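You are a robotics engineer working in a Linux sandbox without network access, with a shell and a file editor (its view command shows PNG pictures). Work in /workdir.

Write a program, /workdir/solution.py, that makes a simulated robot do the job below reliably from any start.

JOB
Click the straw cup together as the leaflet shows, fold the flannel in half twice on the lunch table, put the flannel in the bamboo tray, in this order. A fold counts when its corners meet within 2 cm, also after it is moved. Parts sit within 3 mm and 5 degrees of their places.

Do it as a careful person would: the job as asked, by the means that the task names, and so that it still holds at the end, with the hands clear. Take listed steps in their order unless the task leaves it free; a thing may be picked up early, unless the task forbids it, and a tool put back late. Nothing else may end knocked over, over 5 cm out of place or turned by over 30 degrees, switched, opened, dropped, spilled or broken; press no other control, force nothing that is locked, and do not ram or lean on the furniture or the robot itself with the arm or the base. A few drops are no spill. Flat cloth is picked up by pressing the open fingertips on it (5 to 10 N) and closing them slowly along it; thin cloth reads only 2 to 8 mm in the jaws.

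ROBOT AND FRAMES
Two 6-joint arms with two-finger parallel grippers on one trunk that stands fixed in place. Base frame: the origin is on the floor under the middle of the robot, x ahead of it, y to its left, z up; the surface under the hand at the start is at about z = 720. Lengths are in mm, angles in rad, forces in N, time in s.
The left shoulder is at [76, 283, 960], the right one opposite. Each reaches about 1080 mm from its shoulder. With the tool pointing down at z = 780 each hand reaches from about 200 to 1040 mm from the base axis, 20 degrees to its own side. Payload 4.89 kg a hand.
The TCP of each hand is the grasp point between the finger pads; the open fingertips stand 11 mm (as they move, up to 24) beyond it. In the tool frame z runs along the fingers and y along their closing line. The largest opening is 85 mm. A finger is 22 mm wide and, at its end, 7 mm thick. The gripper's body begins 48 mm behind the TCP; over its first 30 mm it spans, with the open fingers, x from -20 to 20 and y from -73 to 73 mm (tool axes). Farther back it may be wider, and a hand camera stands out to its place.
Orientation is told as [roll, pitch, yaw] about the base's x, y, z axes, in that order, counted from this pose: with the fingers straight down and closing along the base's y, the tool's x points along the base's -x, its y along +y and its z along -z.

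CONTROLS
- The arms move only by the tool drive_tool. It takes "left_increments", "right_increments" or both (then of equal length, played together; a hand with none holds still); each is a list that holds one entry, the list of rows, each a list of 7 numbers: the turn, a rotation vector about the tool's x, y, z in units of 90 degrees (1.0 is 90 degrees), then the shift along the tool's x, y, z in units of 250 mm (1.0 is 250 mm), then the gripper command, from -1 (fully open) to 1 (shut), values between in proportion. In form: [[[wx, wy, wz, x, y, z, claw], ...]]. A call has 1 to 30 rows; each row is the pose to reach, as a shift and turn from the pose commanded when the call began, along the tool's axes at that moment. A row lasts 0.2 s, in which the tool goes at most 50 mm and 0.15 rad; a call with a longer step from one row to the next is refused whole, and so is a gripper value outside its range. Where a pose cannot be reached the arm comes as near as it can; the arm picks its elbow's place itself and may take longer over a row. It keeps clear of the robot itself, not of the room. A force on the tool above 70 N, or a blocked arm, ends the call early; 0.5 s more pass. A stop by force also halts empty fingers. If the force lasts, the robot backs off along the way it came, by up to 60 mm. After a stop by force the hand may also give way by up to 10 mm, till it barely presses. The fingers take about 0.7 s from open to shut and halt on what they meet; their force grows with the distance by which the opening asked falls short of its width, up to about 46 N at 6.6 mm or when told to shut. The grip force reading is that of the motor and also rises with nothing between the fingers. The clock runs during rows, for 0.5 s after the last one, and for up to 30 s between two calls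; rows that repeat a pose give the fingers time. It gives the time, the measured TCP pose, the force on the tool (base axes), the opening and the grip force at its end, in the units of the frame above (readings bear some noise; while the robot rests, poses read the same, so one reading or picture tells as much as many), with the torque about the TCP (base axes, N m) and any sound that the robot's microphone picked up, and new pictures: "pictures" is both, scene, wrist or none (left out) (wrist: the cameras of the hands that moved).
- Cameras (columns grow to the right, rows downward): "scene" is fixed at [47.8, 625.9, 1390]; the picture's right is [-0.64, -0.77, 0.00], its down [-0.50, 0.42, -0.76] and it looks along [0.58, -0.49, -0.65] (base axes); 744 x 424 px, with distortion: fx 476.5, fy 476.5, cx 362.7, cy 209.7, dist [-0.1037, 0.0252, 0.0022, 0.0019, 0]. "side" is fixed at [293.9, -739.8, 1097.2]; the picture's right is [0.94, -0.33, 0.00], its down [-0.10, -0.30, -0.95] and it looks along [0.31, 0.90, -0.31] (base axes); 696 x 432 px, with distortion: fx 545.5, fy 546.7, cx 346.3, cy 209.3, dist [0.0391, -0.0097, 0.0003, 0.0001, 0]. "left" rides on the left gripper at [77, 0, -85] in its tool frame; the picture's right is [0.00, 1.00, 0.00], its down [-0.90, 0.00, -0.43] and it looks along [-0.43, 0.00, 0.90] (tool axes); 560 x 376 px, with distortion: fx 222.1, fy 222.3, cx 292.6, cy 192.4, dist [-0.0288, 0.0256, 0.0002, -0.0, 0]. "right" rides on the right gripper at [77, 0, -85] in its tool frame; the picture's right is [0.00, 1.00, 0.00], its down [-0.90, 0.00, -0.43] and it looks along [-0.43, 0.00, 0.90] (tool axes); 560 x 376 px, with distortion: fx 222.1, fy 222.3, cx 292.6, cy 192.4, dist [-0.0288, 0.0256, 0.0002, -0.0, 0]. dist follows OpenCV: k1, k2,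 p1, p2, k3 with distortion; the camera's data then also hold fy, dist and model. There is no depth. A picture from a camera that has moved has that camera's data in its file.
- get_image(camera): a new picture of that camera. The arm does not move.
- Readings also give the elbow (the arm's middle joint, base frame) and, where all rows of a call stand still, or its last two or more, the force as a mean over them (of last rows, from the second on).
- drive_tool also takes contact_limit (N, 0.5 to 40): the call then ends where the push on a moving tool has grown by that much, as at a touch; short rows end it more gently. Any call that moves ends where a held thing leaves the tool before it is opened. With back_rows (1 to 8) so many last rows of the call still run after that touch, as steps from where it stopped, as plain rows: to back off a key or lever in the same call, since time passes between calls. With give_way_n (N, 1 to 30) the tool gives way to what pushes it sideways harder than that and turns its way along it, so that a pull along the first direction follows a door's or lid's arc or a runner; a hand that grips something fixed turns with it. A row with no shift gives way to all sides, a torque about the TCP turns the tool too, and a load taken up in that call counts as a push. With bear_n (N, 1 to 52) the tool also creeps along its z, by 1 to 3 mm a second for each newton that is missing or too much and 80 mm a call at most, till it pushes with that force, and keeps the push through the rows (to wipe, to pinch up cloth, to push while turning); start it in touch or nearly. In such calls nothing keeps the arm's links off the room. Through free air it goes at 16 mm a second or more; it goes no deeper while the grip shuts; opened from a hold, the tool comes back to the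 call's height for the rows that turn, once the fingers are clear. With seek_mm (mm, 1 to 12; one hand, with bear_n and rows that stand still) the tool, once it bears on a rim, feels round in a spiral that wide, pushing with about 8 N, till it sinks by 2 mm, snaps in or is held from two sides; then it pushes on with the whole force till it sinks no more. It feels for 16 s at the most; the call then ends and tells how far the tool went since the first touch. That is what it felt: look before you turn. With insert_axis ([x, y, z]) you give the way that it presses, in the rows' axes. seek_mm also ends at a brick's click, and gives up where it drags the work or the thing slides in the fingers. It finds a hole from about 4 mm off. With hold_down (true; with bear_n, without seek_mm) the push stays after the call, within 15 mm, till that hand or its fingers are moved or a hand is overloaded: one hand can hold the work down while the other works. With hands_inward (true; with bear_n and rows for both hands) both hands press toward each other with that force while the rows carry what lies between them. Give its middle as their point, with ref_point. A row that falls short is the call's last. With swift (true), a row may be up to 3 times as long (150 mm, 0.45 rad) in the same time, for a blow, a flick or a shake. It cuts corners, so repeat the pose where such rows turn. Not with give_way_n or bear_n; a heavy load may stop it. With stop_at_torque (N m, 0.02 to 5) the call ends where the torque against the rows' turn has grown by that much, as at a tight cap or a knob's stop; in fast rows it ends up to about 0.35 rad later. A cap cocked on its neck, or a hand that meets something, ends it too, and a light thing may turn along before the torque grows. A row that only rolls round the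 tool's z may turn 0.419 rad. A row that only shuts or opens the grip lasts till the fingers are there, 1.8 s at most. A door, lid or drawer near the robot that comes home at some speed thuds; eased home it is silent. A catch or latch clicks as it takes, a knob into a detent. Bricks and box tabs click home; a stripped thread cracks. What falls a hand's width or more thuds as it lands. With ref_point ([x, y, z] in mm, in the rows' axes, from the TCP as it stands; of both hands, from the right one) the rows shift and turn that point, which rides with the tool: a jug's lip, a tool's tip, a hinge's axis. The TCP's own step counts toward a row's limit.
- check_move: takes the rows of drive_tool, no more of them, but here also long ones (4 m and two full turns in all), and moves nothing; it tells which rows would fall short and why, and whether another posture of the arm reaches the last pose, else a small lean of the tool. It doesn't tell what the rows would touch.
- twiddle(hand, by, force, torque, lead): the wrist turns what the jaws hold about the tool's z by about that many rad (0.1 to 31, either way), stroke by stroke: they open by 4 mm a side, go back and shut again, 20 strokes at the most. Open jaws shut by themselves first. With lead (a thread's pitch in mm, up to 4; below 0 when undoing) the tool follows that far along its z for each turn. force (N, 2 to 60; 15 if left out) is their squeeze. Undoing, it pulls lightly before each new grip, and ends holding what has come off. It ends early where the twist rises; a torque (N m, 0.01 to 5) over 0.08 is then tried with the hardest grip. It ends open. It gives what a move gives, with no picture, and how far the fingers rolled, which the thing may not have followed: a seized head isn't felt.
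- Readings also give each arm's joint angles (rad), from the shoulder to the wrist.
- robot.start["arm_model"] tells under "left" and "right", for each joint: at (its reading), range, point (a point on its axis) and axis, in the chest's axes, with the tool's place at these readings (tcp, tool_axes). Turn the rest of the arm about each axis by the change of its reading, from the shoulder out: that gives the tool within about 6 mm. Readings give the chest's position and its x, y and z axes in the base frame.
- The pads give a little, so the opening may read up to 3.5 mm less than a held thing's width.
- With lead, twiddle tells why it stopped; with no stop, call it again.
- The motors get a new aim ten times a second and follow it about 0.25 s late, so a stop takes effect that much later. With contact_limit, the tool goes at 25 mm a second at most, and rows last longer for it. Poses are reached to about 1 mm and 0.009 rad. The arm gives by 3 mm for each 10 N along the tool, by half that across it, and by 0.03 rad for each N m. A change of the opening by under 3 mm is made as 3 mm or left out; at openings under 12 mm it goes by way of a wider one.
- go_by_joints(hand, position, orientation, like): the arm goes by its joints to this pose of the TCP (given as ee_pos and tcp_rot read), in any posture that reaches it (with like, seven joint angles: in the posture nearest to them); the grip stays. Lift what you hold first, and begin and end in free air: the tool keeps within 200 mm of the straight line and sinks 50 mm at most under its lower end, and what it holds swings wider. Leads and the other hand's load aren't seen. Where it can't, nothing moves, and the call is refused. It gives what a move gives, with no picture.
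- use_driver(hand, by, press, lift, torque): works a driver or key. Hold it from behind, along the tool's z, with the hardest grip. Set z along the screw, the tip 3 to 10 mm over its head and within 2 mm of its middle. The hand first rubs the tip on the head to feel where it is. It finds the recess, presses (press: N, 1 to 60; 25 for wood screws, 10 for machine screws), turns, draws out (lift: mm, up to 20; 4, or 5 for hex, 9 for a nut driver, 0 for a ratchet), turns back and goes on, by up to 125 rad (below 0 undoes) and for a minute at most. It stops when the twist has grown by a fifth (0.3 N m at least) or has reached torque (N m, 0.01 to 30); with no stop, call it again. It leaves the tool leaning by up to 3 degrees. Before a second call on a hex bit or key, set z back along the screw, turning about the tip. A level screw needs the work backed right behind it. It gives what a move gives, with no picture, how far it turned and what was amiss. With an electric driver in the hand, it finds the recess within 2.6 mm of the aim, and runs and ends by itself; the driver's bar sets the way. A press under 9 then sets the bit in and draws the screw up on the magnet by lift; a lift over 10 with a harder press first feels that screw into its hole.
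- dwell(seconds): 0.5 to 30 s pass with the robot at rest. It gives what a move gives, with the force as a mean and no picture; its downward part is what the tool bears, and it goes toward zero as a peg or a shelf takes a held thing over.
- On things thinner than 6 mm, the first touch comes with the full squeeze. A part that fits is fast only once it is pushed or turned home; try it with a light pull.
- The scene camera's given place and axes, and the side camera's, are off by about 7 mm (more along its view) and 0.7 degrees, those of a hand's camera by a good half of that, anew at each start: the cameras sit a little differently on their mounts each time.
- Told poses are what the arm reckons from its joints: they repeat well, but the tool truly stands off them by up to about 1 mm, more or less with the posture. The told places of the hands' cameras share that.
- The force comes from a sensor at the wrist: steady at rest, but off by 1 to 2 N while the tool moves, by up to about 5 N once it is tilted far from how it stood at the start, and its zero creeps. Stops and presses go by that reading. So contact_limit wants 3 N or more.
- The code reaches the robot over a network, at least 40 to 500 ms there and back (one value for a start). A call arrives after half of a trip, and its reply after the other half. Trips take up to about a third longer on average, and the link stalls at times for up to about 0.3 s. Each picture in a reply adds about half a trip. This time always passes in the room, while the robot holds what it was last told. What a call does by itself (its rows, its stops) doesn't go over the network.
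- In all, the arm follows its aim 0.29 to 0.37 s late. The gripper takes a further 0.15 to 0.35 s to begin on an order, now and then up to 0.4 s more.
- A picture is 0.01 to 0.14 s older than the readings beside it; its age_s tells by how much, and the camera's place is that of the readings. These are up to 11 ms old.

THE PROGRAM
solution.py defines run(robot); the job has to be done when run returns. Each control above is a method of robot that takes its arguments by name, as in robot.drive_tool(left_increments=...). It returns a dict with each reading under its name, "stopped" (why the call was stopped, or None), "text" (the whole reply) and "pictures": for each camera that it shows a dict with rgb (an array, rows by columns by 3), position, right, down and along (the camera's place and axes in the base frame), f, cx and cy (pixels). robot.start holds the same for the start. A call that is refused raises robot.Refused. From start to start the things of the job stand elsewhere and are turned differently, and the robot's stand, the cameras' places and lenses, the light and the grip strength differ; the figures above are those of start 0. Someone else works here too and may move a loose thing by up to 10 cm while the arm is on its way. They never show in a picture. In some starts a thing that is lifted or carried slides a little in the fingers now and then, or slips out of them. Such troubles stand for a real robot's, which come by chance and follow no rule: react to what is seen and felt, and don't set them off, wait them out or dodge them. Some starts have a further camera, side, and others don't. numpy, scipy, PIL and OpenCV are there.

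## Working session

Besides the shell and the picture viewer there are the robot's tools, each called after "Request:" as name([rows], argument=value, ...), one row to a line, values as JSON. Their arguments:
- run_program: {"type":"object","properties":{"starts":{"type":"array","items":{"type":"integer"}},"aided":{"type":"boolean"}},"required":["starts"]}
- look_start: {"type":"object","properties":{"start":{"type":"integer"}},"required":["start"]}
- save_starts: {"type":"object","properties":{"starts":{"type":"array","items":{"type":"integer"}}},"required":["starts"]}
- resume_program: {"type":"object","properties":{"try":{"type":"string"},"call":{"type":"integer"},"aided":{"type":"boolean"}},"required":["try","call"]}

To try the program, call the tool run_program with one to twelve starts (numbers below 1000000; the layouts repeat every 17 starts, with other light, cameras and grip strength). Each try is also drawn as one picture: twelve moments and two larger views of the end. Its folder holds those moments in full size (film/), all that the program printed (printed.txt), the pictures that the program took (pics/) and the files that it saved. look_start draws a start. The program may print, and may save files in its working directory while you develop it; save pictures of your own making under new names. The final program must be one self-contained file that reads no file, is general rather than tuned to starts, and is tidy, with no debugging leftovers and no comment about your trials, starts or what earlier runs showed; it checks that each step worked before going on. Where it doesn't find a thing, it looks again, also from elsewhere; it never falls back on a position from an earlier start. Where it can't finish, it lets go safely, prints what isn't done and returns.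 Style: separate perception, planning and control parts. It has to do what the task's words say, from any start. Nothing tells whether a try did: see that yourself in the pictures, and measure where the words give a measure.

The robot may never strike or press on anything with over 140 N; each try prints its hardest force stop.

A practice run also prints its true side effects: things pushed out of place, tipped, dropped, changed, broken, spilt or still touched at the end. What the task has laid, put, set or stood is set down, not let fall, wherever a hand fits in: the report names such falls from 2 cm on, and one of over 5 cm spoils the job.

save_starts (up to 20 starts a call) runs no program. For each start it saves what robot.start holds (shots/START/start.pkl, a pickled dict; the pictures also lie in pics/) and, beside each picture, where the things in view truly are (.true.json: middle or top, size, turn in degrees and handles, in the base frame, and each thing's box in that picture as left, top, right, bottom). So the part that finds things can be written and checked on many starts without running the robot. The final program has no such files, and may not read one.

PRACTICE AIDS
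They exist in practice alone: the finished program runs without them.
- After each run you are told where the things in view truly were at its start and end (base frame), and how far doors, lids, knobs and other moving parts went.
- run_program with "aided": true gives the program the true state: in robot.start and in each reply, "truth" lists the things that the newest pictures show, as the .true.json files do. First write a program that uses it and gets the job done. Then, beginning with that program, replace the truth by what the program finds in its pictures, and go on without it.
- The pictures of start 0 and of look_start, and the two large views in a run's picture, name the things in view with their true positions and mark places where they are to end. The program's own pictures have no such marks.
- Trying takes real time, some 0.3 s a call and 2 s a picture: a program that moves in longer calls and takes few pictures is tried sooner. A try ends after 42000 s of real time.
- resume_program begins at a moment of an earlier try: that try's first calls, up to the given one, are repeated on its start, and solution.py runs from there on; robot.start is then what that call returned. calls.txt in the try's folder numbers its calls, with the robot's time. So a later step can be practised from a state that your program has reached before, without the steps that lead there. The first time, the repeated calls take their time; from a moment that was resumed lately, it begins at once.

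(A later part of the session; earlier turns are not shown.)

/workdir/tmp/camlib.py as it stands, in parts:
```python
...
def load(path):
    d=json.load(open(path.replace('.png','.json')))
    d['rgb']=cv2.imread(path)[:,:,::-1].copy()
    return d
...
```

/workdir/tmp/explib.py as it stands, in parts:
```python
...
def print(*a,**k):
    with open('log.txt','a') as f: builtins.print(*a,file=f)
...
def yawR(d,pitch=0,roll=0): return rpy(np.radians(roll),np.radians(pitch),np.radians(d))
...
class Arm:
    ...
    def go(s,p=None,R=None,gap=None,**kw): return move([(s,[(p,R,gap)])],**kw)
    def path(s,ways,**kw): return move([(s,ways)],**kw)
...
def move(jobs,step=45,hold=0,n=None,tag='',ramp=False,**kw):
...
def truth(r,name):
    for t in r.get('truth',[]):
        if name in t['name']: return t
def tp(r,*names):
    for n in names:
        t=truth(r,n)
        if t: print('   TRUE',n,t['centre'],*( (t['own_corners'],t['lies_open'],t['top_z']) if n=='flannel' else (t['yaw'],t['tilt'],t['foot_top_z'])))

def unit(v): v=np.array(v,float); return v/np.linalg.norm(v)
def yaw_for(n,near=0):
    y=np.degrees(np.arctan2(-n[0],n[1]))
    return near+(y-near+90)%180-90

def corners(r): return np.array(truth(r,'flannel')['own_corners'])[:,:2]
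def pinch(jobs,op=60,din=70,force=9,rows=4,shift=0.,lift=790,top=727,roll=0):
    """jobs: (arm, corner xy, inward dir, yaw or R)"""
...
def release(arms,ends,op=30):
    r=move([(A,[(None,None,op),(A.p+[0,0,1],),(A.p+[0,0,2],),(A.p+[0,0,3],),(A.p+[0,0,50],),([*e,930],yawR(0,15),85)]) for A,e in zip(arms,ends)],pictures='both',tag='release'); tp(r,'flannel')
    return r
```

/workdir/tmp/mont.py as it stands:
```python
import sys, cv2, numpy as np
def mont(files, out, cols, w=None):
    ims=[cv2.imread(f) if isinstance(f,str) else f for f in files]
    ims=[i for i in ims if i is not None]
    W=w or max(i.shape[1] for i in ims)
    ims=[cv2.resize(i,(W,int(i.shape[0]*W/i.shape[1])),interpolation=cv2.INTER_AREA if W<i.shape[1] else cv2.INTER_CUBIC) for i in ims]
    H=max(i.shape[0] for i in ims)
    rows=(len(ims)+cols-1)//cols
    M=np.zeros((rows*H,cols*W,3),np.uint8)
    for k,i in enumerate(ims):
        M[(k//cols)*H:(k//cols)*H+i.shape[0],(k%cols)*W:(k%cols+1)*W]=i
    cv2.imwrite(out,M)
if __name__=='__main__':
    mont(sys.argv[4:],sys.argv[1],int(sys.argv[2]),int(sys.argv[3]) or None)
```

View /workdir/tmp/a.png

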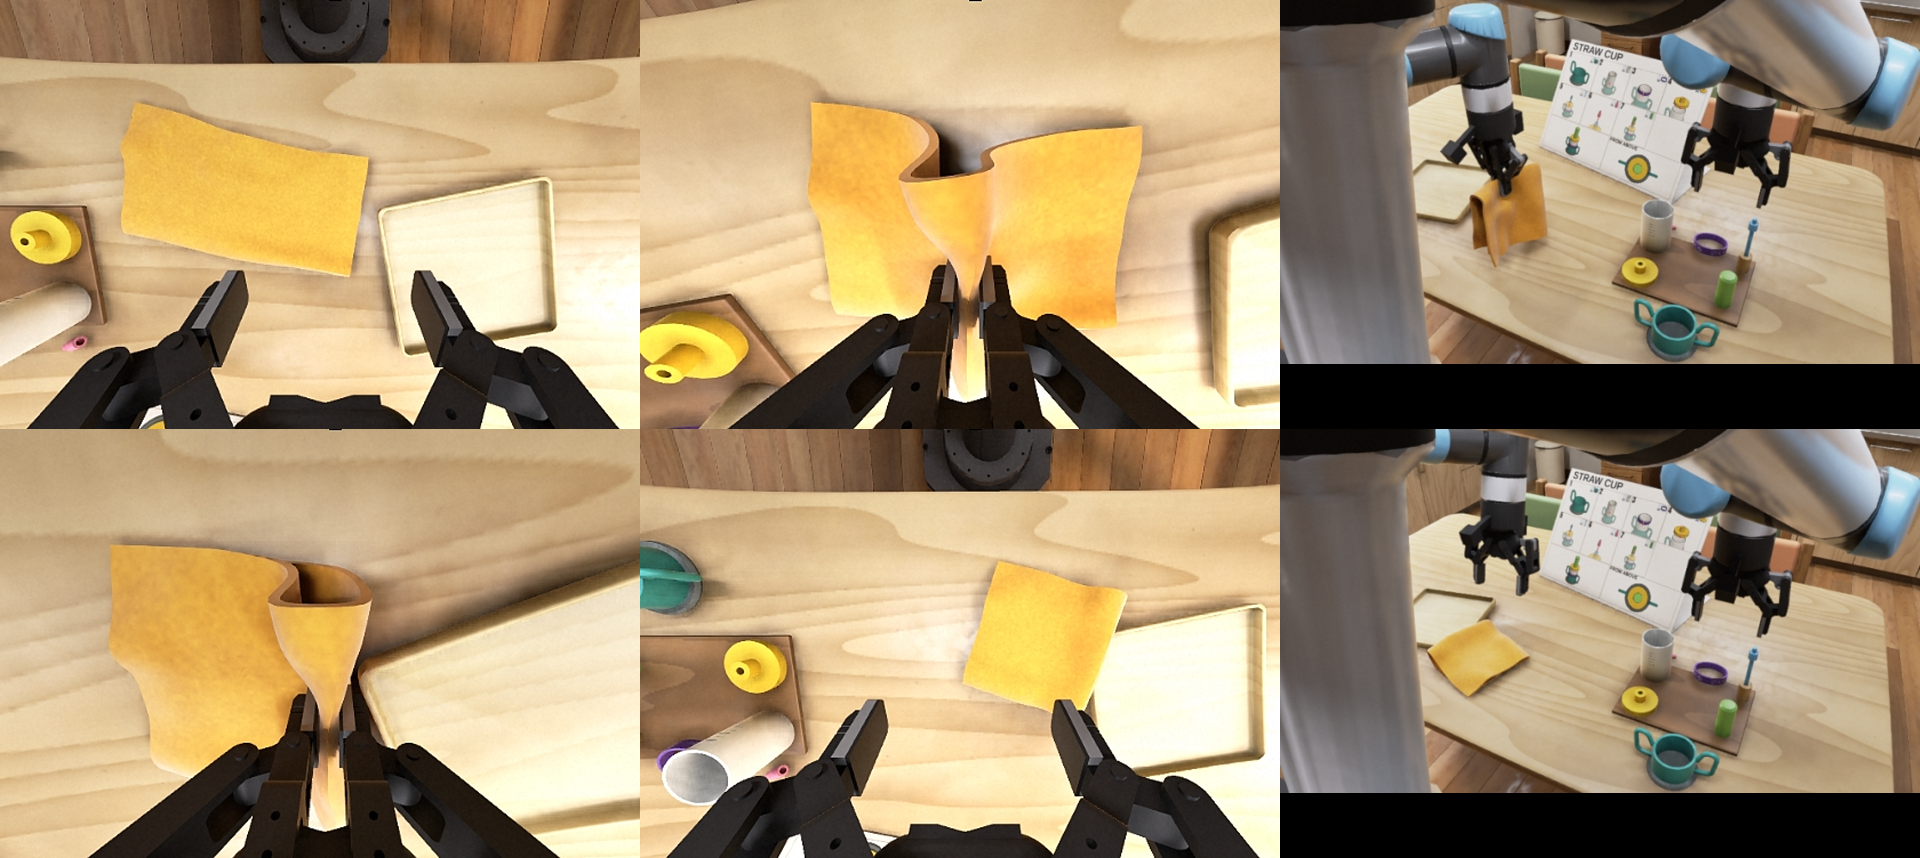

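```bash
cd /workdir; head -8 runs/006_start12/log.txt | cut -c1-330; python - <<'E'
import json
for s in range(17):
    d=json.load(open(f'shots/{s}/pics/000_scene.true.json'))
    d=d if isinstance(d,list) else d.get('things',d)
    import glob
    T={}
    for f in glob.glob(f'shots/{s}/pics/*.true.json'):
        d=json.load(open(f)); d=d if isinstance(d,list) else d.get('things',d)
        for t in d: T[t['name']]=t
    g=lambda n:[v for k,v in T.items() if n in k][0]
    cx,cy,_=g('lunch table')['top']
    o=[s,cx,cy]
    for n in('holder','bamboo','leaflet'):
        try: t=g(n); o+= [n[:4],t['centre'][0]-cx,t['centre'][1]-cy,t['yaw']]
        except Exception as e: o+=[n,None]
    print(*o)
E
head -5 runs/006_start5/calls.txt | cut -c1-200; sed -n 26,36p runs/006_start5/calls.txt | cut -c1-160
```

```text
 r [682.0, 9.0, 770.0] > [681.5, 9.3, 770.2] [0.0, 0.002, 0.208] F [-0.5, -0.2, 0.4] g 85.1 0.1  2.9 7 
 r [682.0, 9.0, 770.0] > [681.4, 9.1, 771.0] [0.002, 0.002, 0.208] F [-1.1, -0.3, 4.6] g 45.5 38.5  6.2 12 
 r [495.0, -220.0, 770.5] > [499.3, -34.2, 792.8] [-0.003, -0.007, 1.571] F [0.2, 1.4, 1.0] g 23.3 2.2 row 13 (right hand): the held thing left the tool; the comm 9.6 17 
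 r [499.3, -34.2, 792.8] > [499.1, -34.1, 794.0] [0.0, -0.003, 1.571] F [-0.4, -0.2, -0.7] g 85.1 0.1  12.4 11 
 r [600.0, -180.0, 930.0] > [599.4, -180.3, 932.0] [0.0, -0.002, -0.002] F [-0.4, -0.4, -0.5] g 85.1 0.1  16.8 13 
HEAP 0
above l [655.0, 245.0, 801.0] > [655.0, 245.2, 800.5] [0.0, 0.002, -0.002] F [0.1, -0.2, -0.4] g 70.3 0.0  19.6 9 
touch l [655.0, 245.0, 732.0] > [655.4, 245.0, 752.4] [-0.004, 0.0, -0.002] F [-0.3, -0.6, 1.7] g 70.3 0.6 row 15 (left hand): the force on the tool changed by as muc 23.8 30 
0 750.0 100.0 hold -101.0 -145.0 -11.0 bamb -231.0 321.0 -70.0 leaf 164.0 63.0 -75.0
1 800.0 100.0 hold -127.0 -120.0 111.0 bamb -135.0 336.0 -86.0 leaflet None
2 700.0 50.0 hold -77.0 -105.0 -2.0 bamb -137.0 272.0 -93.0 leaf 168.0 97.0 -104.0
3 850.0 50.0 hold -86.0 -112.0 -139.0 bamb -238.0 304.0 -65.0 leaflet None
4 850.0 0.0 hold -117.0 -114.0 162.0 bamb -239.0 342.0 -60.0 leaflet None
5 850.0 100.0 hold -147.0 -132.0 85.0 bamb -145.0 281.0 -86.0 leaflet None
6 850.0 100.0 hold -137.0 -118.0 83.0 bamb -199.0 307.0 -83.0 leaflet None
7 800.0 -50.0 hold -110.0 -113.0 174.0 bamb -153.0 261.0 -79.0 leaflet None
8 850.0 150.0 hold -101.0 -121.0 -30.0 bamb -139.0 302.0 -101.0 leaflet None
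9 800.0 -50.0 hold -93.0 -151.0 -3.0 bamb -254.0 335.0 -93.0 leaf 178.0 87.0 -90.0
10 850.0 50.0 hold -98.0 -127.0 -5.0 bamb -213.0 305.0 -103.0 leaflet None
11 850.0 0.0 hold -136.0 -121.0 93.0 bamb -132.0 350.0 -112.0 leaflet None
12 800.0 150.0 hold -118.0 -141.0 -168.0 bamb -224.0 294.0 -111.0 leaf 182.0 82.0 -81.0
13 750.0 50.0 hold -147.0 -122.0 84.0 bamb -215.0 336.0 -96.0 leaf 172.0 -65.0 -89.0
14 750.0 0.0 hold -127.0 -136.0 17.0 bamb -166.0 307.0 -105.0 leaflet None
15 800.0 100.0 hold -91.0 -154.0 176.0 bamb -201.0 315.0 -111.0 leaf 174.0 119.0 -77.0
16 850.0 0.0 hold -74.0 -101.0 -129.0 bamb -196.0 338.0 -57.0 leaflet None
1 3.5 s drive_tool
2 5.6 s drive_tool
3 9.4 s drive_tool
4 11.3 s drive_tool
5 15.0 s drive_tool
26 72.2 s drive_tool
27 75.5 s drive_tool
28 76.8 s drive_tool
29 80.7 s drive_tool
30 86.6 s drive_tool
31 88.5 s drive_tool
32 91.6 s drive_tool
33 93.8 s drive_tool
34 97.0 s drive_tool
35 98.3 s drive_tool
36 102.0 s drive_tool
```

```bash
cd /workdir; cat > tmp/exp7.py <<'E'

def e3(v): return np.array([v[0],v[1],0.])
def tilt(R,d,deg):
    """lean the hand toward d (fingertips point back)"""
    return Rot.from_rotvec(np.cross([0,0,1],e3(d))*np.radians(deg)).as_matrix()@R
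def rel(r,tag,e,g,ref=0):
    C=corners(r); D=C-C[ref]
    print(tag,'e',(D@e).round().tolist(),'g',(D@g).round().tolist(),'max',round(max(np.linalg.norm(a-b) for a in C for b in C)),truth(r,'flannel')['top_z'],truth(r,'flannel')['lies_open'],round(time.time()-T0))
def prelude(robot,L,R,O):
    r=robot.start; cx,cy=O
    h=truth(r,'holder'); hy=(h['yaw']+90)%180-90; c=h['centre'][:2]
    r=R.go([*c,900],yawR(hy),85,pictures='wrist'); h=truth(r,'holder'); hy=(h['yaw']+90)%180-90; c=h['centre'][:2]
    R.path([([*c,900],yawR(hy),85),([*c,770],)]); R.go(gap=0); s=90 if hy>0 else -90
    R.path([([*c,793],),([cx-300,cy-140,793],yawR(s)),([cx-305,cy-370,793],),([cx-305,cy-370,770.5],)],step=30); R.go(gap=85)
    R.path([([cx-305,cy-370,900],),([cx-200,cy-330,930],yawR(0))])
    m=np.array(truth(robot.start,'flannel')['centre'][:2]); goal=O+[-225,-60]
    L.path([([*m,830],yawR(70),85),([*m,790],)]); L.z(730,step=4,contact_limit=4,tag='touch'); z=L.m[2]-1.5
    L.z(z); L.go([*goal,z],yawR(25),step=20,tag='slide'); r=release([L],[goal+[60,0]],85)
    L.go([cx-200,cy+250,900],yawR(0))
    f=truth(r,'flannel'); m=np.array(f['centre'][:2])
    for A,j,near in((R,2,60),(L,3,-40)):
        for i in range(3):
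            n=m-corners(r)[j]; ok,r=pinch([(A,corners(r)[j],n,yaw_for(n,near))],lift=765)
            if ok[0]: break
        else: return
    ym=cy-45; xm=cx-250
    r=move([(L,[([*L.p[:2],880],),([xm,ym+112,1070],yawR(-70))]),(R,[([*R.p[:2],880],),([xm,ym-112,1070],yawR(70))])],step=35,tag='up'); tp(r,'flannel')
    return move([(L,[([xm,ym+150,1070],)]),(R,[([xm,ym-150,1070],)])],step=3,contact_limit=3,pictures='both',tag='stretch')
def lay(L,R,O):
    cx,cy=O; yl,yr=L.p[1]-3,R.p[1]+3
    W=[(-425,1050,90,0),(-425,930,90,0),(-330,900,80,0),(-200,820,65,0),(-110,785,50,0),(-50,778,45,0),(-62,754,45,8)]
    r=move([(A,[([cx+u,y+s*d,z],yawR(s*a)) for u,z,a,d in W]) for A,y,s in((L,yl,-1),(R,yr,1))],step=28,tag='lay'); tp(r,'flannel')
    r=release([L,R],[O+[-150,85],O+[-150,-175]])
    C=corners(r); print('SIDES',np.linalg.norm(C-np.roll(C,1,0),axis=1).round(),truth(r,'flannel')['top_z'],round(time.time()-T0))
    return r
def order(C):
    near=sorted(np.argsort(C[:,0])[:2],key=lambda k:-C[k,1]); far=sorted(np.argsort(C[:,0])[2:],key=lambda k:-C[k,1]); return near,far
def fold1(r,L,R,O,mode,pre=0):
    C=corners(r); m=C.mean(0); near,far=order(C)
    if mode=='A':
        jobs=[(A,C[j],m-C[j],yaw_for(m-C[j],0)) for A,j in zip((L,R),far)]
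        ok,r=pinch(jobs)
        if not all(ok): return
        C2=corners(r); f=unit(C2[near].mean(0)-C2[far].mean(0)); e=unit(C2[near[0]]-C2[near[1]]); mid=C2[near].mean(0)-f*55+e*pre
        half=np.linalg.norm(L.p-R.p)/2-1.5; ways=[]
        for (A,c,n,y),sg in zip(jobs,(1,-1)):
            a=A.p[:2]; b=mid+sg*e*half
            ways.append((A,[([*(a+(b-a)*(1-np.cos(np.pi*s))/2),758+max(32*(1-s),90*np.sin(np.pi*s))],yawR(y-sg*90*s)) for s in np.linspace(0,1,9)[1:]]))
        r=move(ways,step=25,pictures='wrist',tag='fold'); tp(r,'flannel')
    else:
        f=unit(C[near].mean(0)-C[far].mean(0)); e=unit(C[near[0]]-C[near[1]])
        jobs=[(A,(C[a]+C[b])/2-sg*e*40-f*35,f,yaw_for(f,-90*sg)) for A,a,b,sg in zip((L,R),near,far,(1,-1))]
        ok,r=pinch(jobs,op=70,din=70)
        if not all(ok): return
        W=[(0,900),(-50,890),(-50,865),(0,825),(70,790),(120,765)]
        r=move([(A,[([*(A.p[:2]-f*d),z],) for d,z in W]) for A in(L,R)],step=25,pictures='wrist',tag='fold'); tp(r,'flannel')
    r=release([L,R],[O+[-220,85],O+[-220,-175]])
    C=corners(r); print('FOLD1',mode,pre,[(round(float((C[a]-C[b])@f)),round(float((C[a]-C[b])@e))) for a,b in zip(far,near)],truth(r,'flannel')['top_z'],round(time.time()-T0))
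    return r
def draglay(L,end,d,y,th,zend,tag):
    """hang, then lay the packet down trailing behind the hand"""
    R0_=yawR(y)
    W=[(-190,905,0),(-185,870,.3),(-140,835,.6),(-70,zend+25,.9),(-20,zend+3,1),(0,zend,1)]
    ways=[]
    for s,z,k in W:
        Rk=tilt(R0_,d,th*k); ways.append((np.r_[end+d*s,z-24]-Rk[:,2]*24,Rk))
    r=L.path(ways,step=25,pictures='both',tag=tag); tp(r,'flannel')
    op=45
    r=L.path([(None,None,op),(L.p+[0,0,1],),(L.p+[0,0,2],),(L.p+[0,0,3],),(L.p-L.R[:,2]*50+[0,0,10],),(np.r_[L.p[:2]-d*40,930],yawR(y,0),85)],pictures='both',tag='release'); tp(r,'flannel')
    return r
def fold2(r,L,R,O,th,goff=73,delta=0):
    C=corners(r); ids=sorted(range(4),key=lambda k:-C[k,1]); cl=C[ids[:2]].mean(0); cr=C[ids[2:]].mean(0); e=unit(cl-cr); g=np.array([e[1],-e[0]])
    R.go([O[0]-200,O[1]-400,960],yawR(0)); y=yaw_for(e,0)
    a=(cl+cr)/2+g*goff-e*delta
    ok,r=pinch([(L,a-e*40,e,y)],op=80,din=80,force=10,top=738)
    if not ok[0]: return
    r=L.z(905,step=25,pictures='both'); tp(r,'flannel')
    r=draglay(L,a+e*40,e,y,th,768 if th<20 else 790,'fold2')
    rel(r,f'FOLD2 th {th} goff {goff} delta {delta}',e,g)
    return r,a+e*40,e
def carry(robot,r,L,e,din,th,roll=0):
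    g=np.array([e[1],-e[0]]); C=corners(r); m=np.array(truth(r,'flannel')['centre'][:2])
    T=truth(r,'bamboo') or truth(L.go(L.p+[0,150,30],pictures='both'),'bamboo'); tc=np.array(T['centre'][:2])
    y=yaw_for(e,0); spine=m+e*68
    ok,r=pinch([(L,spine,-e,y)],op=84,din=din,force=10,top=755,roll=roll)
    r=L.z(905,step=25,pictures='both'); tp(r,'flannel')
    ds=[np.array([np.cos(t),np.sin(t)]) for t in np.radians(T['yaw']+90*np.arange(4))]; d=max(ds,key=lambda d:d@e)
    r=draglay(L,tc+d*(55 if th<20 else 75),d,yaw_for(d,0),th,775 if th<20 else 800,'tray')
    rel(r,f'TRAY din {din} th {th}',d,np.array([d[1],-d[0]])); print('   at',(np.array(truth(r,'flannel')['centre'][:2])-tc).round(),truth(r,'bamboo')['centre'],tc)
T0=time.time()
E
cat tmp/explib.py tmp/exp7.py > solution.py; cat >> solution.py <<'E'
def run(robot):
    L=Arm(robot,'left');R=Arm(robot,'right'); L.gap=R.gap=0
    O=np.array([850.,100.])
    r=lay(L,R,O)
    r=fold1(r,L,R,O,'A')
    r,a,e=fold2(r,L,R,O,60)
    carry(robot,r,L,e,55,0)
E
grep -n stretch runs/006_start6/log.txt | cut -c1-200; sed -n 29,33p runs/006_start6/calls.txt
```

```text
33:stretch l [600.0, 205.0, 1070.0] > [597.9, 172.4, 1071.2] [0.002, -0.01, -1.22] F [0.5, -3.3, -0.3] g 6.1 9.2 row 5 (left hand): the force on the tool changed by as much 76.0 32 
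34:stretch r [600.0, -95.0, 1070.0] > [596.9, -61.3, 1070.4] [-0.002, -0.005, 1.225] F [-0.1, 3.2, -0.5] g 4.3 10.7 row 5 (left hand): the force on the tool changed by as much 76.0 32 
```

Request:
resume_program(try="006_start6", call=31, aided=true)

```text
refused: call: 1 to 25 in that try
```

```bash
cd /workdir; cat runs/006_start6/calls.txt | tr '\n' ';'; echo; grep -v TRUE runs/006_start6/log.txt | cut -c1-20 | tr '\n' ';'
```

```text
1 3.6 s drive_tool;2 6.0 s drive_tool;3 10.1 s drive_tool;4 12.3 s drive_tool;5 16.2 s drive_tool;6 19.3 s drive_tool;7 23.2 s drive_tool;8 28.4 s drive_tool;9 29.7 s drive_tool;10 32.1 s drive_tool;11 33.1 s drive_tool;12 38.0 s drive_tool;13 40.8 s drive_tool;14 44.2 s drive_tool;15 46.3 s drive_tool;16 54.2 s drive_tool;17 55.4 s drive_tool;18 58.8 s drive_tool;19 60.9 s drive_tool;20 69.6 s drive_tool;21 70.9 s drive_tool;22 74.3 s drive_tool;23 76.0 s drive_tool;24 82.8 s drive_tool;25 87.6 s drive_tool;
 r [713.0, -18.0, 77; r [713.0, -18.0, 77; r [545.0, -270.0, 7; r [545.0, -270.0, 7; r [650.0, -230.0, 9;HEAP 0;above l [705.0, 195.;touch l [705.0, 195.;close l [705.0, 195.;lift l [705.0, 195.0;PINCH 70 70 7 4 0.0 ; l [625.0, 40.0, 775; l [625.0, 40.0, 762;release l [685.0, 40; l [650.0, 350.0, 90;above r [733.7, -12.;touch r [733.7, -12.;close r [733.7, -12.;lift r [733.7, -12.5;PINCH 60 70 9 4 0 0 ;above l [659.8, 109.;touch l [659.8, 109.;close l [659.8, 109.;lift l [659.8, 109.4;PINCH 60 70 9 4 0 0 ;up l [600.0, 167.0, ;up r [600.0, -57.0, ;stretch l [600.0, 20;stretch r [600.0, -9;lay l [765.0, 168.4,;lay r [765.0, -57.3,;release l [700.0, 18;release r [700.0, -7;SIDES [219. 292. 147;
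```

Request:
resume_program(try="006_start6", call=23, aided=true)

```text
start 6: the program ran to its end; ended at 164 s after 24 calls; force stops 0; side effects: none; picture: runs/007_start6/film.png
truly, at the start (base frame, mm): two-handled cup holder middle [713.0, -18.0, 756.0], turned 83.0 degrees; white cup liner middle [745.0, -167.0, 773.0], turned -84.0 degrees; purple name band middle [751.0, -263.0, 735.0], turned -84.0 degrees; blue straw middle [767.0, -339.0, 790.0], turned -84.0 degrees; yellow cup lid middle [656.0, -179.0, 742.0], turned -84.0 degrees; pink mouthpiece middle [577.0, -191.0, 728.0], turned -60.0 degrees; green straw cover middle [671.0, -333.0, 762.0], turned -84.0 degrees; flannel middle [695.0, 195.0, 738.0], its own corners [[599.0, 207.0, 723.0], [682.0, 133.0, 723.0], [871.0, 226.0, 723.0], [665.0, 300.0, 724.0]], 37% lying open; lunch table top [850.0, 100.0, 720.0], turned -180.0 degrees; cloth tray top [651.0, 407.0, 725.0], turned -83.0 degrees; bamboo tray middle [651.0, 407.0, 729.0], turned -83.0 degrees; cup parts board middle [708.0, -249.0, 742.0], turned -84.0 degrees
truly, at the end (base frame, mm): two-handled cup holder middle [544.0, -270.0, 756.0], turned 90.0 degrees; white cup liner middle [745.0, -167.0, 773.0], turned -84.0 degrees; purple name band middle [751.0, -263.0, 735.0], turned -84.0 degrees; blue straw middle [767.0, -339.0, 790.0], turned -84.0 degrees; yellow cup lid middle [656.0, -179.0, 742.0], turned -84.0 degrees; pink mouthpiece middle [577.0, -191.0, 728.0], turned -60.0 degrees; green straw cover middle [671.0, -333.0, 762.0], turned -84.0 degrees; flannel middle [645.0, 430.0, 741.0], its own corners [[598.0, 345.0, 728.0], [613.0, 339.0, 731.0], [564.0, 377.0, 728.0],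 [640.0, 415.0, 728.0]], 26% lying open; lunch table top [850.0, 100.0, 720.0], turned -180.0 degrees; cloth tray top [651.0, 407.0, 725.0], turned -83.0 degrees; bamboo tray middle [651.0, 407.0, 729.0], turned -83.0 degrees; cup parts board middle [708.0, -249.0, 742.0], turned -84.0 degrees
```

```bash
cd /workdir; grep -E 'TRUE|SIDES|FOLD|TRAY|PINCH|   at' runs/007_start6/log.txt | cut -c1-200; ls runs/007_start6/pics | grep png | tr '\n' ' '
```

```text
   TRUE flannel [701.0, 59.0, 725.0] [[546.0, 196.0, 723.0], [576.0, -96.0, 724.0], [795.0, -77.0, 727.0], [797.0, 175.0, 723.0]] 0.88 750.0
   TRUE flannel [705.0, 60.0, 723.0] [[546.0, 196.0, 723.0], [576.0, -96.0, 724.0], [861.0, -74.0, 723.0], [836.0, 209.0, 728.0]] 1.0 729.0
SIDES [290. 294. 286. 284.] 729.0 622
   TRUE flannel [724.0, 60.0, 737.0] [[567.0, 193.0, 723.0], [597.0, -96.0, 724.0], [833.0, -47.0, 759.0], [813.0, 182.0, 753.0]] 0.9 788.0
PINCH 60 70 9 4 0.0 0 [4.7, 4.0] [721.1 722.6]
   TRUE flannel [644.0, 57.0, 729.0] [[565.0, 194.0, 723.0], [606.0, -96.0, 724.0], [649.0, -50.0, 731.0], [636.0, 153.0, 732.0]] 0.45 761.0
   TRUE flannel [637.0, 59.0, 728.0] [[568.0, 198.0, 723.0], [601.0, -91.0, 723.0], [564.0, -81.0, 725.0], [564.0, 198.0, 733.0]] 0.48 752.0
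FOLD1 A 0 [(4, 0), (36, 14)] 752.0 872
   TRUE flannel [639.0, 61.0, 745.0] [[577.0, 162.0, 723.0], [604.0, -53.0, 723.0], [566.0, -46.0, 730.0], [570.0, 161.0, 730.0]] 0.35 801.0
PINCH 80 80 10 4 0.0 0 [8.3] [724.6]
   TRUE flannel [639.0, 59.0, 837.0] [[591.0, 54.0, 756.0], [603.0, 36.0, 757.0], [595.0, -24.0, 790.0], [571.0, 114.0, 784.0]] 0.14 915.0
   TRUE flannel [639.0, 62.0, 746.0] [[597.0, -18.0, 723.0], [604.0, -25.0, 725.0], [572.0, -3.0, 731.0], [581.0, 43.0, 722.0]] 0.25 788.0
   TRUE flannel [639.0, 67.0, 736.0] [[597.0, -18.0, 723.0], [604.0, -24.0, 725.0], [566.0, 2.0, 723.0], [581.0, 43.0, 722.0]] 0.27 767.0
FOLD2 th 60 goff 73 delta 0 e [0.0, -6.0, 22.0, 62.0] g [0.0, 7.0, -30.0, -12.0] max 71 767.0 0.27 1137
   TRUE flannel [636.0, 92.0, 750.0] [[588.0, 17.0, 723.0], [596.0, 10.0, 726.0], [555.0, 60.0, 723.0], [575.0, 79.0, 723.0]] 0.21 809.0
PINCH 84 55 10 4 0.0 0 [11.2] [731.8]
   TRUE flannel [631.0, 120.0, 844.0] [[573.0, 124.0, 766.0], [579.0, 99.0, 769.0], [547.0, 95.0, 828.0], [618.0, 183.0, 778.0]] 0.14 926.0
   TRUE flannel [645.0, 428.0, 747.0] [[595.0, 353.0, 730.0], [609.0, 348.0, 730.0], [564.0, 384.0, 732.0], [641.0, 417.0, 728.0]] 0.22 797.0
   TRUE flannel [645.0, 430.0, 741.0] [[598.0, 345.0, 728.0], [613.0, 339.0, 731.0], [564.0, 377.0, 728.0], [640.0, 415.0, 728.0]] 0.26 770.0
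TRAY din 55 th 0 e [0.0, -8.0, 36.0, 64.0] g [0.0, 14.0, -30.0, 50.0] max 85 770.0 0.26 1364
   at [-6. 23.] [651.0, 407.0, 729.0] [651. 407.]
033_left.png 033_right.png 033_scene.png 036_left.png 036_right.png 036_scene.png 037_left.png 037_right.png 043_left.png 043_right.png 044_left.png 044_right.png 046_left.png 046_right.png 046_scene.png 048_left.png 052_left.png 053_left.png 053_scene.png 054_left.png 054_scene.png 055_left.png 055_scene.png 056_left.png 060_left.png 061_left.png 061_scene.png 062_left.png 062_scene.png 063_left.png 063_scene.png 
```

```bash
cd /workdir; P=runs/007_start6/pics; python tmp/mont.py tmp/a.png 4 480 $P/036_left.png $P/043_right.png $P/044_right.png $P/044_left.png $P/046_left.png $P/052_left.png $P/053_scene.png $P/054_scene.png $P/054_left.png $P/055_left.png $P/060_left.png $P/061_scene.png $P/062_scene.png $P/062_left.png $P/063_left.png $P/063_scene.png
```

```text
(no output)
```

View /workdir/tmp/a.png

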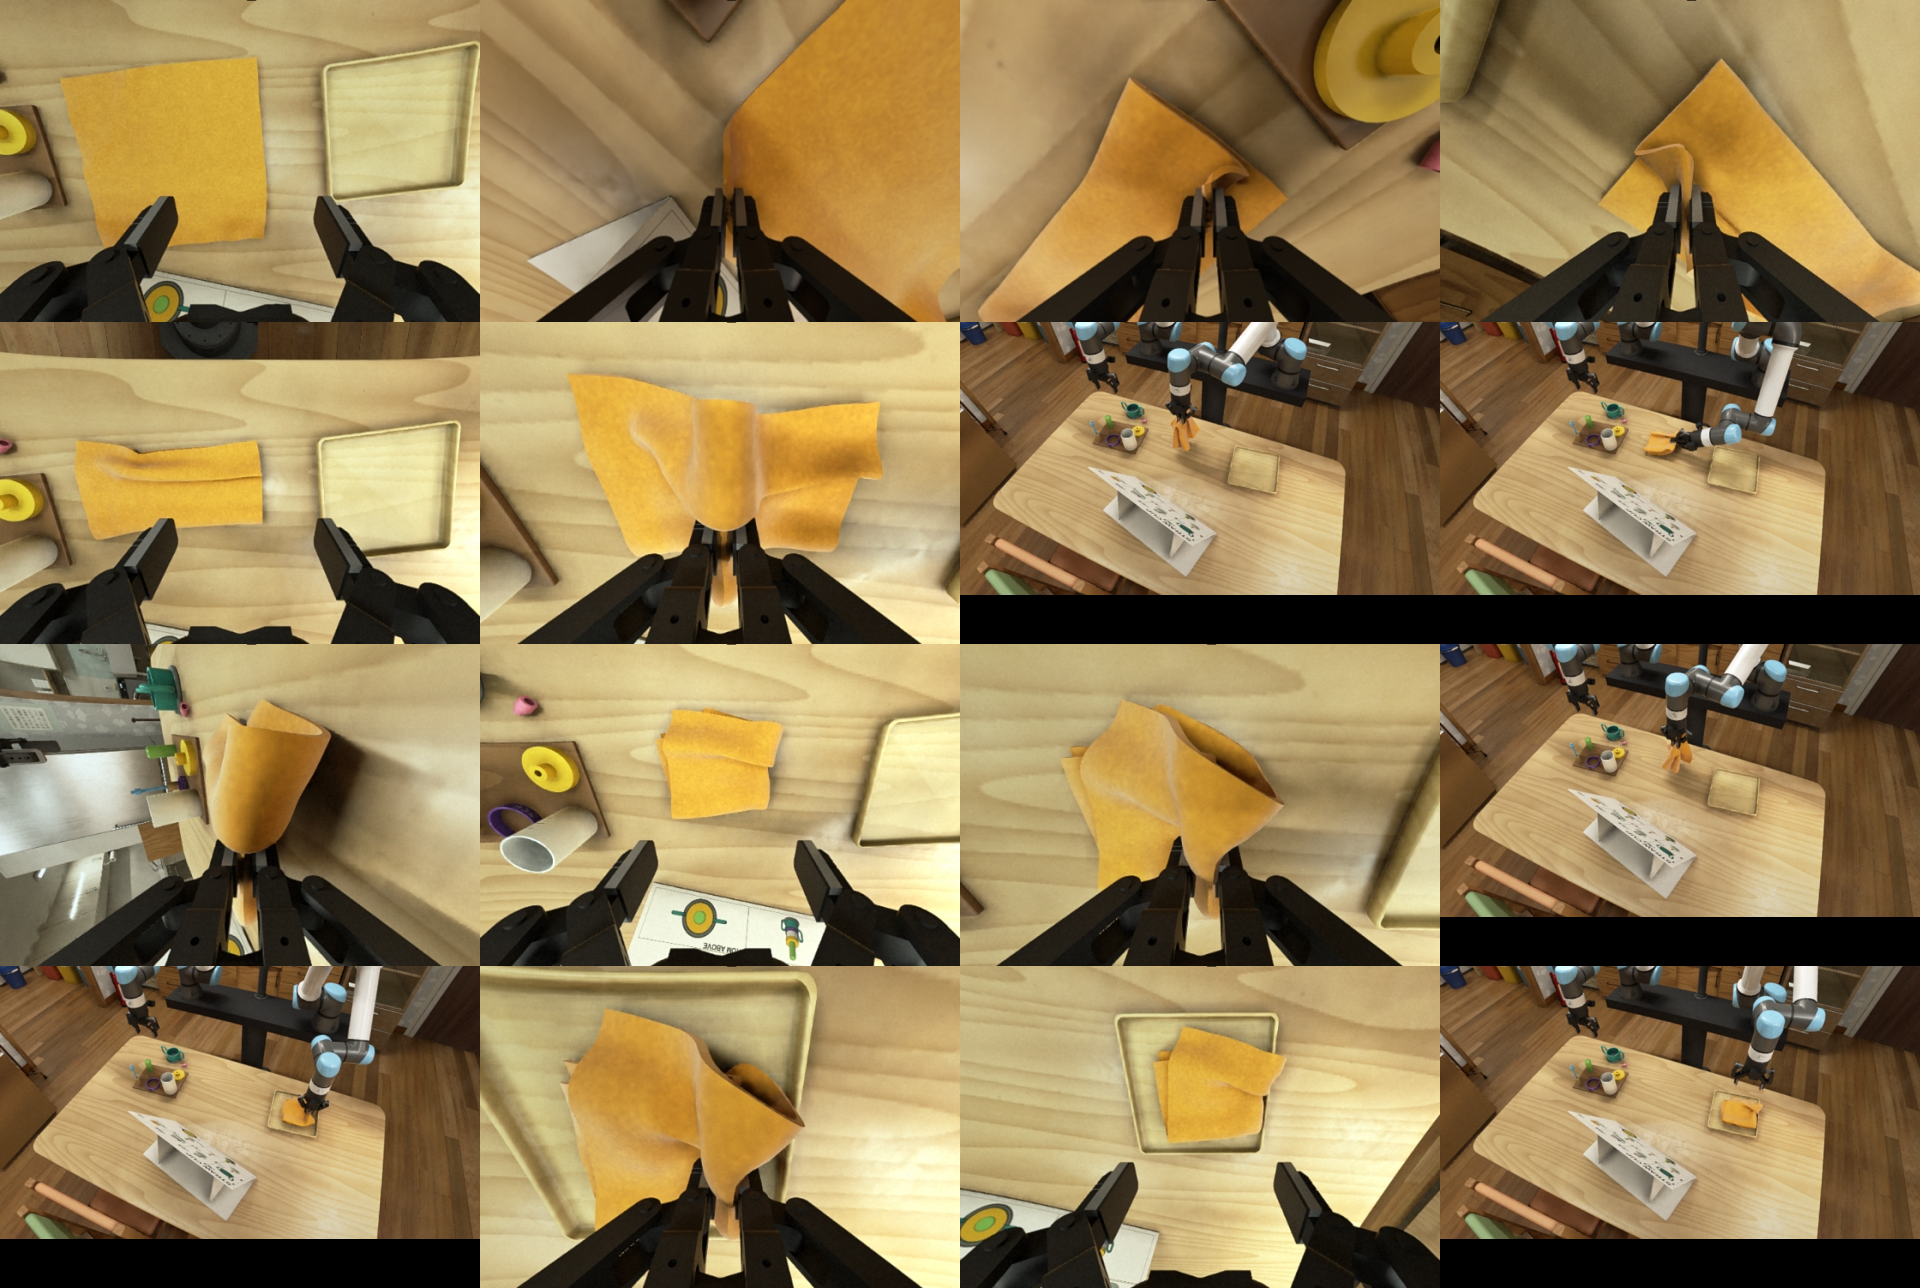

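```bash
cd /workdir; python - <<'E'
import pickle
print([pickle.load(open(f'shots/{s}/start.pkl','rb'))['left_ee_pos'][0] for s in range(17)])
d=pickle.load(open('shots/0/start.pkl','rb')); print(d['arm_model']['left'] if not isinstance(d['arm_model']['left'],dict) else {k:v for k,v in d['arm_model']['left'].items()})
E
```

```text
[648.5, 690.1, 692.9, 523.5, 534.2, 598.5, 610.4, 720.2, 521.7, 629.2, 513.9, 668.2, 578.6, 700.4, 533.8, 677.3, 599.1]
{'at': [-0.11956, 0.27908, 0.0, 1.70519, 1.98584, 1.5701, -0.11886], 'range': [[-2.96706, 2.96706], [-1.65806, 1.95477], [0.0, 0.0], [0.03491, 2.86234], [-1.15192, 4.76475], [-2.96706, 2.96706], [-3.05433, 3.05433]], 'point': [[60.0, 420.0, 0.0], [76.5, 283.0, 0.0], [76.5, 283.0, 0.0], [177.1, 427.0, 408.5], [533.5, 469.8, 251.0], [548.7, 343.7, 251.0], [648.1, 355.6, 151.1]], 'axis': [[0.0, 0.0, -1.0], [-0.1193, 0.9929, 0.0], [0.0, 0.0, 0.0], [-0.1193, 0.9929, 0.0], [0.1193, -0.9929, 0.0], [0.9929, 0.1193, 0.0014], [-0.0015, 0.0006, 1.0]], 'slides': [False, False, False, False, False, False, False], 'tcp': [648.3, 355.5, 9.1], 'tool_axes': [[-1.0, -0.0008, -0.0015], [-0.0008, 1.0, -0.0006], [0.0015, -0.0006, -1.0]]}
```

```bash
cd /workdir; cat > tmp/exp8.py <<'E'
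def away(L,R,O):
    R.go([O[0]-200,O[1]-400,960],yawR(0))
def fold1B(r,L,R,O,delta=4,inset=40,op=70):
    C=corners(r); near,far=order(C)
    f=unit(C[near].mean(0)-C[far].mean(0)); e=unit(C[near[0]]-C[near[1]])
    jobs=[(A,(C[a]+C[b])/2-sg*e*inset-f*(op/2-delta),f,yaw_for(f,-90*sg)) for A,a,b,sg in zip((L,R),near,far,(1,-1))]
    ok,r=pinch(jobs,op=op,din=op)
    if not all(ok): return
    r=move([(A,[([*(A.p[:2]+f*70),900],)]) for A in(L,R)],step=25,pictures='both',tag='hang'); tp(r,'flannel')
    W=[(10,870),(60,835),(130,795),(170,770),(175,762)]
    r=move([(A,[([*(A.p[:2]-f*d),z],) for d,z in W]) for A in(L,R)],step=25,pictures='wrist',tag='fold'); tp(r,'flannel')
    r=release([L,R],[O+[-170,85],O+[-170,-175]])
    C=corners(r); print('FOLD1',delta,inset,op,[(round(float((C[a]-C[b])@f)),round(float((C[a]-C[b])@e))) for a,b in zip(far,near)],truth(r,'flannel')['top_z'],truth(r,'flannel')['lies_open'],round(time.time()-T0))
    return r
def fold2B(robot,r,L,R,O,goff,delta=4):
    C=corners(r); ids=sorted(range(4),key=lambda k:-C[k,1]); cl=C[ids[:2]].mean(0); cr=C[ids[2:]].mean(0); e=unit(cl-cr); g=np.array([e[1],-e[0]])
    y=yaw_for(e,0); a=(cl+cr)/2-e*delta
    if goff:
        away(L,R,O); arms=[L]; jobs=[(L,a+g*goff-e*40,e,y)]
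    else:
        arms=[L,R]; RL=tilt(yawR(y-180),g,12); RR=tilt(yawR(y),-g,12)
        move([(L,[([*(a+g*140+e*120),900],yawR(y-90)),([*(a+g*140+e*60),860],RL)]),(R,[([*(a-e*120),900],yawR(y)),([*(a-e*60),860],RR)])],tag='pre')
        jobs=[(L,a+g*115-e*40,e,RL),(R,a+g*22-e*40,e,RR)]
    ok,r=pinch(jobs,op=80,din=80,force=10,top=738)
    if not all(ok): return
    r=move([(A,[([*(A.p[:2]-e*100),900],)]) for A in arms],step=25,pictures='both',tag='hang'); tp(r,'flannel')
    W=[(10,870),(60,837),(130,800),(170,778),(175,770)]
    r=move([(A,[([*(A.p[:2]+e*d),z],) for d,z in W]) for A in arms],step=25,pictures='both',tag='fold2'); tp(r,'flannel')
    end=np.mean([A.p[:2] for A in arms],0)
    r=move([(A,[(None,None,36),(A.p+[0,0,1],),(A.p+[0,0,2],),(A.p+[0,0,3],),(A.p+[0,0,60],)]) for A in arms],tag='release')
    if not goff:
        move([(L,[(L.p+[30,100,70],yawR(-90),85)]),(R,[(R.p+[0,-300,100],yawR(0),85)])])
    r=L.go([*(a+g*60),930],yawR(y,10),85,pictures='both'); tp(r,'flannel')
    rel(r,f'FOLD2 goff {goff} delta {delta}',e,g); print('   spine-end',(corners(r)-end)@e)
    return r,e
def carryB(robot,r,L,e,din,goff,roll,hz=800):
    g=np.array([e[1],-e[0]]); C=corners(r); m=np.array(truth(r,'flannel')['centre'][:2])
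    T=truth(r,'bamboo') or truth(L.go(L.p+[0,150,30],pictures='both'),'bamboo'); tc=np.array(T['centre'][:2])
    y=yaw_for(e,0); spine=m+e*68+g*goff
    ok,r=pinch([(L,spine,-e,y)],op=84,din=din,force=10,top=755,roll=roll,shift=1,lift=hz)
    ds=[np.array([np.cos(t),np.sin(t)]) for t in np.radians(T['yaw']+90*np.arange(4))]; d=max(ds,key=lambda d:d@unit(tc-L.p[:2]))
    y2=yaw_for(d,0); p0=L.p[:2]; p1=tc+d*60+np.array([d[1],-d[0]])*goff; D=np.linalg.norm(p1-p0); Rr=yawR(y).T@L.R; ways=[]
    for s in np.linspace(0,1,11)[1:]:
        P=(1-s)**3*p0+3*(1-s)**2*s*(p0+e*D/3)+3*(1-s)*s*s*(p1-d*D/2.5)+s**3*p1
        t=(1-s)**2*e*D/3+2*(1-s)*s*(p1-d*D/2.5-p0-e*D/3)+s*s*d*D/2.5
        ways.append(([*P,hz+10 if s<.85 else hz],yawR(yaw_for(t,0))@Rr))
    ways.append(([*p1,778],))
    r=L.path(ways,step=25,pictures='both',tag='tray'); tp(r,'flannel')
    r=L.path([(None,None,40),(L.p+[0,0,1],),(L.p+[0,0,2],),(L.p+[0,0,3],),(L.p+[0,0,60],),([*tc,930],yawR(y2,10),85)],pictures='both',tag='release'); tp(r,'flannel')
    rel(r,f'TRAY din {din} goff {goff} roll {roll}',d,np.array([d[1],-d[0]])); print('   at',((np.array(truth(r,'flannel')['centre'][:2])-tc)@np.array([d,[d[1],-d[0]]]).T).round(),np.array(truth(r,'bamboo')['centre'][:2])-tc)
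IDX=[648.5, 690.1, 692.9, 523.5, 534.2, 598.5, 610.4, 720.2, 521.7, 629.2, 513.9, 668.2, 578.6, 700.4, 533.8, 677.3, 599.1]
E
cat tmp/explib.py tmp/exp7.py tmp/exp8.py > solution.py; cat >> solution.py <<'E'
def run(robot):
    k=int(np.argmin(np.abs(np.array(IDX)-robot.start['left_ee_pos'][0])))
    L=Arm(robot,'left');R=Arm(robot,'right')
    O=np.array(truth(robot.start,'lunch table')['top'][:2])
    if not prelude(robot,L,R,O): return
    r=lay(L,R,O)
    if truth(r,'flannel')['lies_open']<0.9: return
    r=fold1B(r,L,R,O,inset=40 if k%2 else 25)
    if not r: return
    out=fold2B(robot,r,L,R,O,[70,0,45][k%3])
    if not out: return
    carryB(robot,out[0],L,out[1],*[(60,0,0),(60,-20,8),(45,0,8),(45,-20,0)][(k//3)%4])
E
python -c "import ast;ast.parse(open('solution.py').read())"
```

```text
(no output)
```

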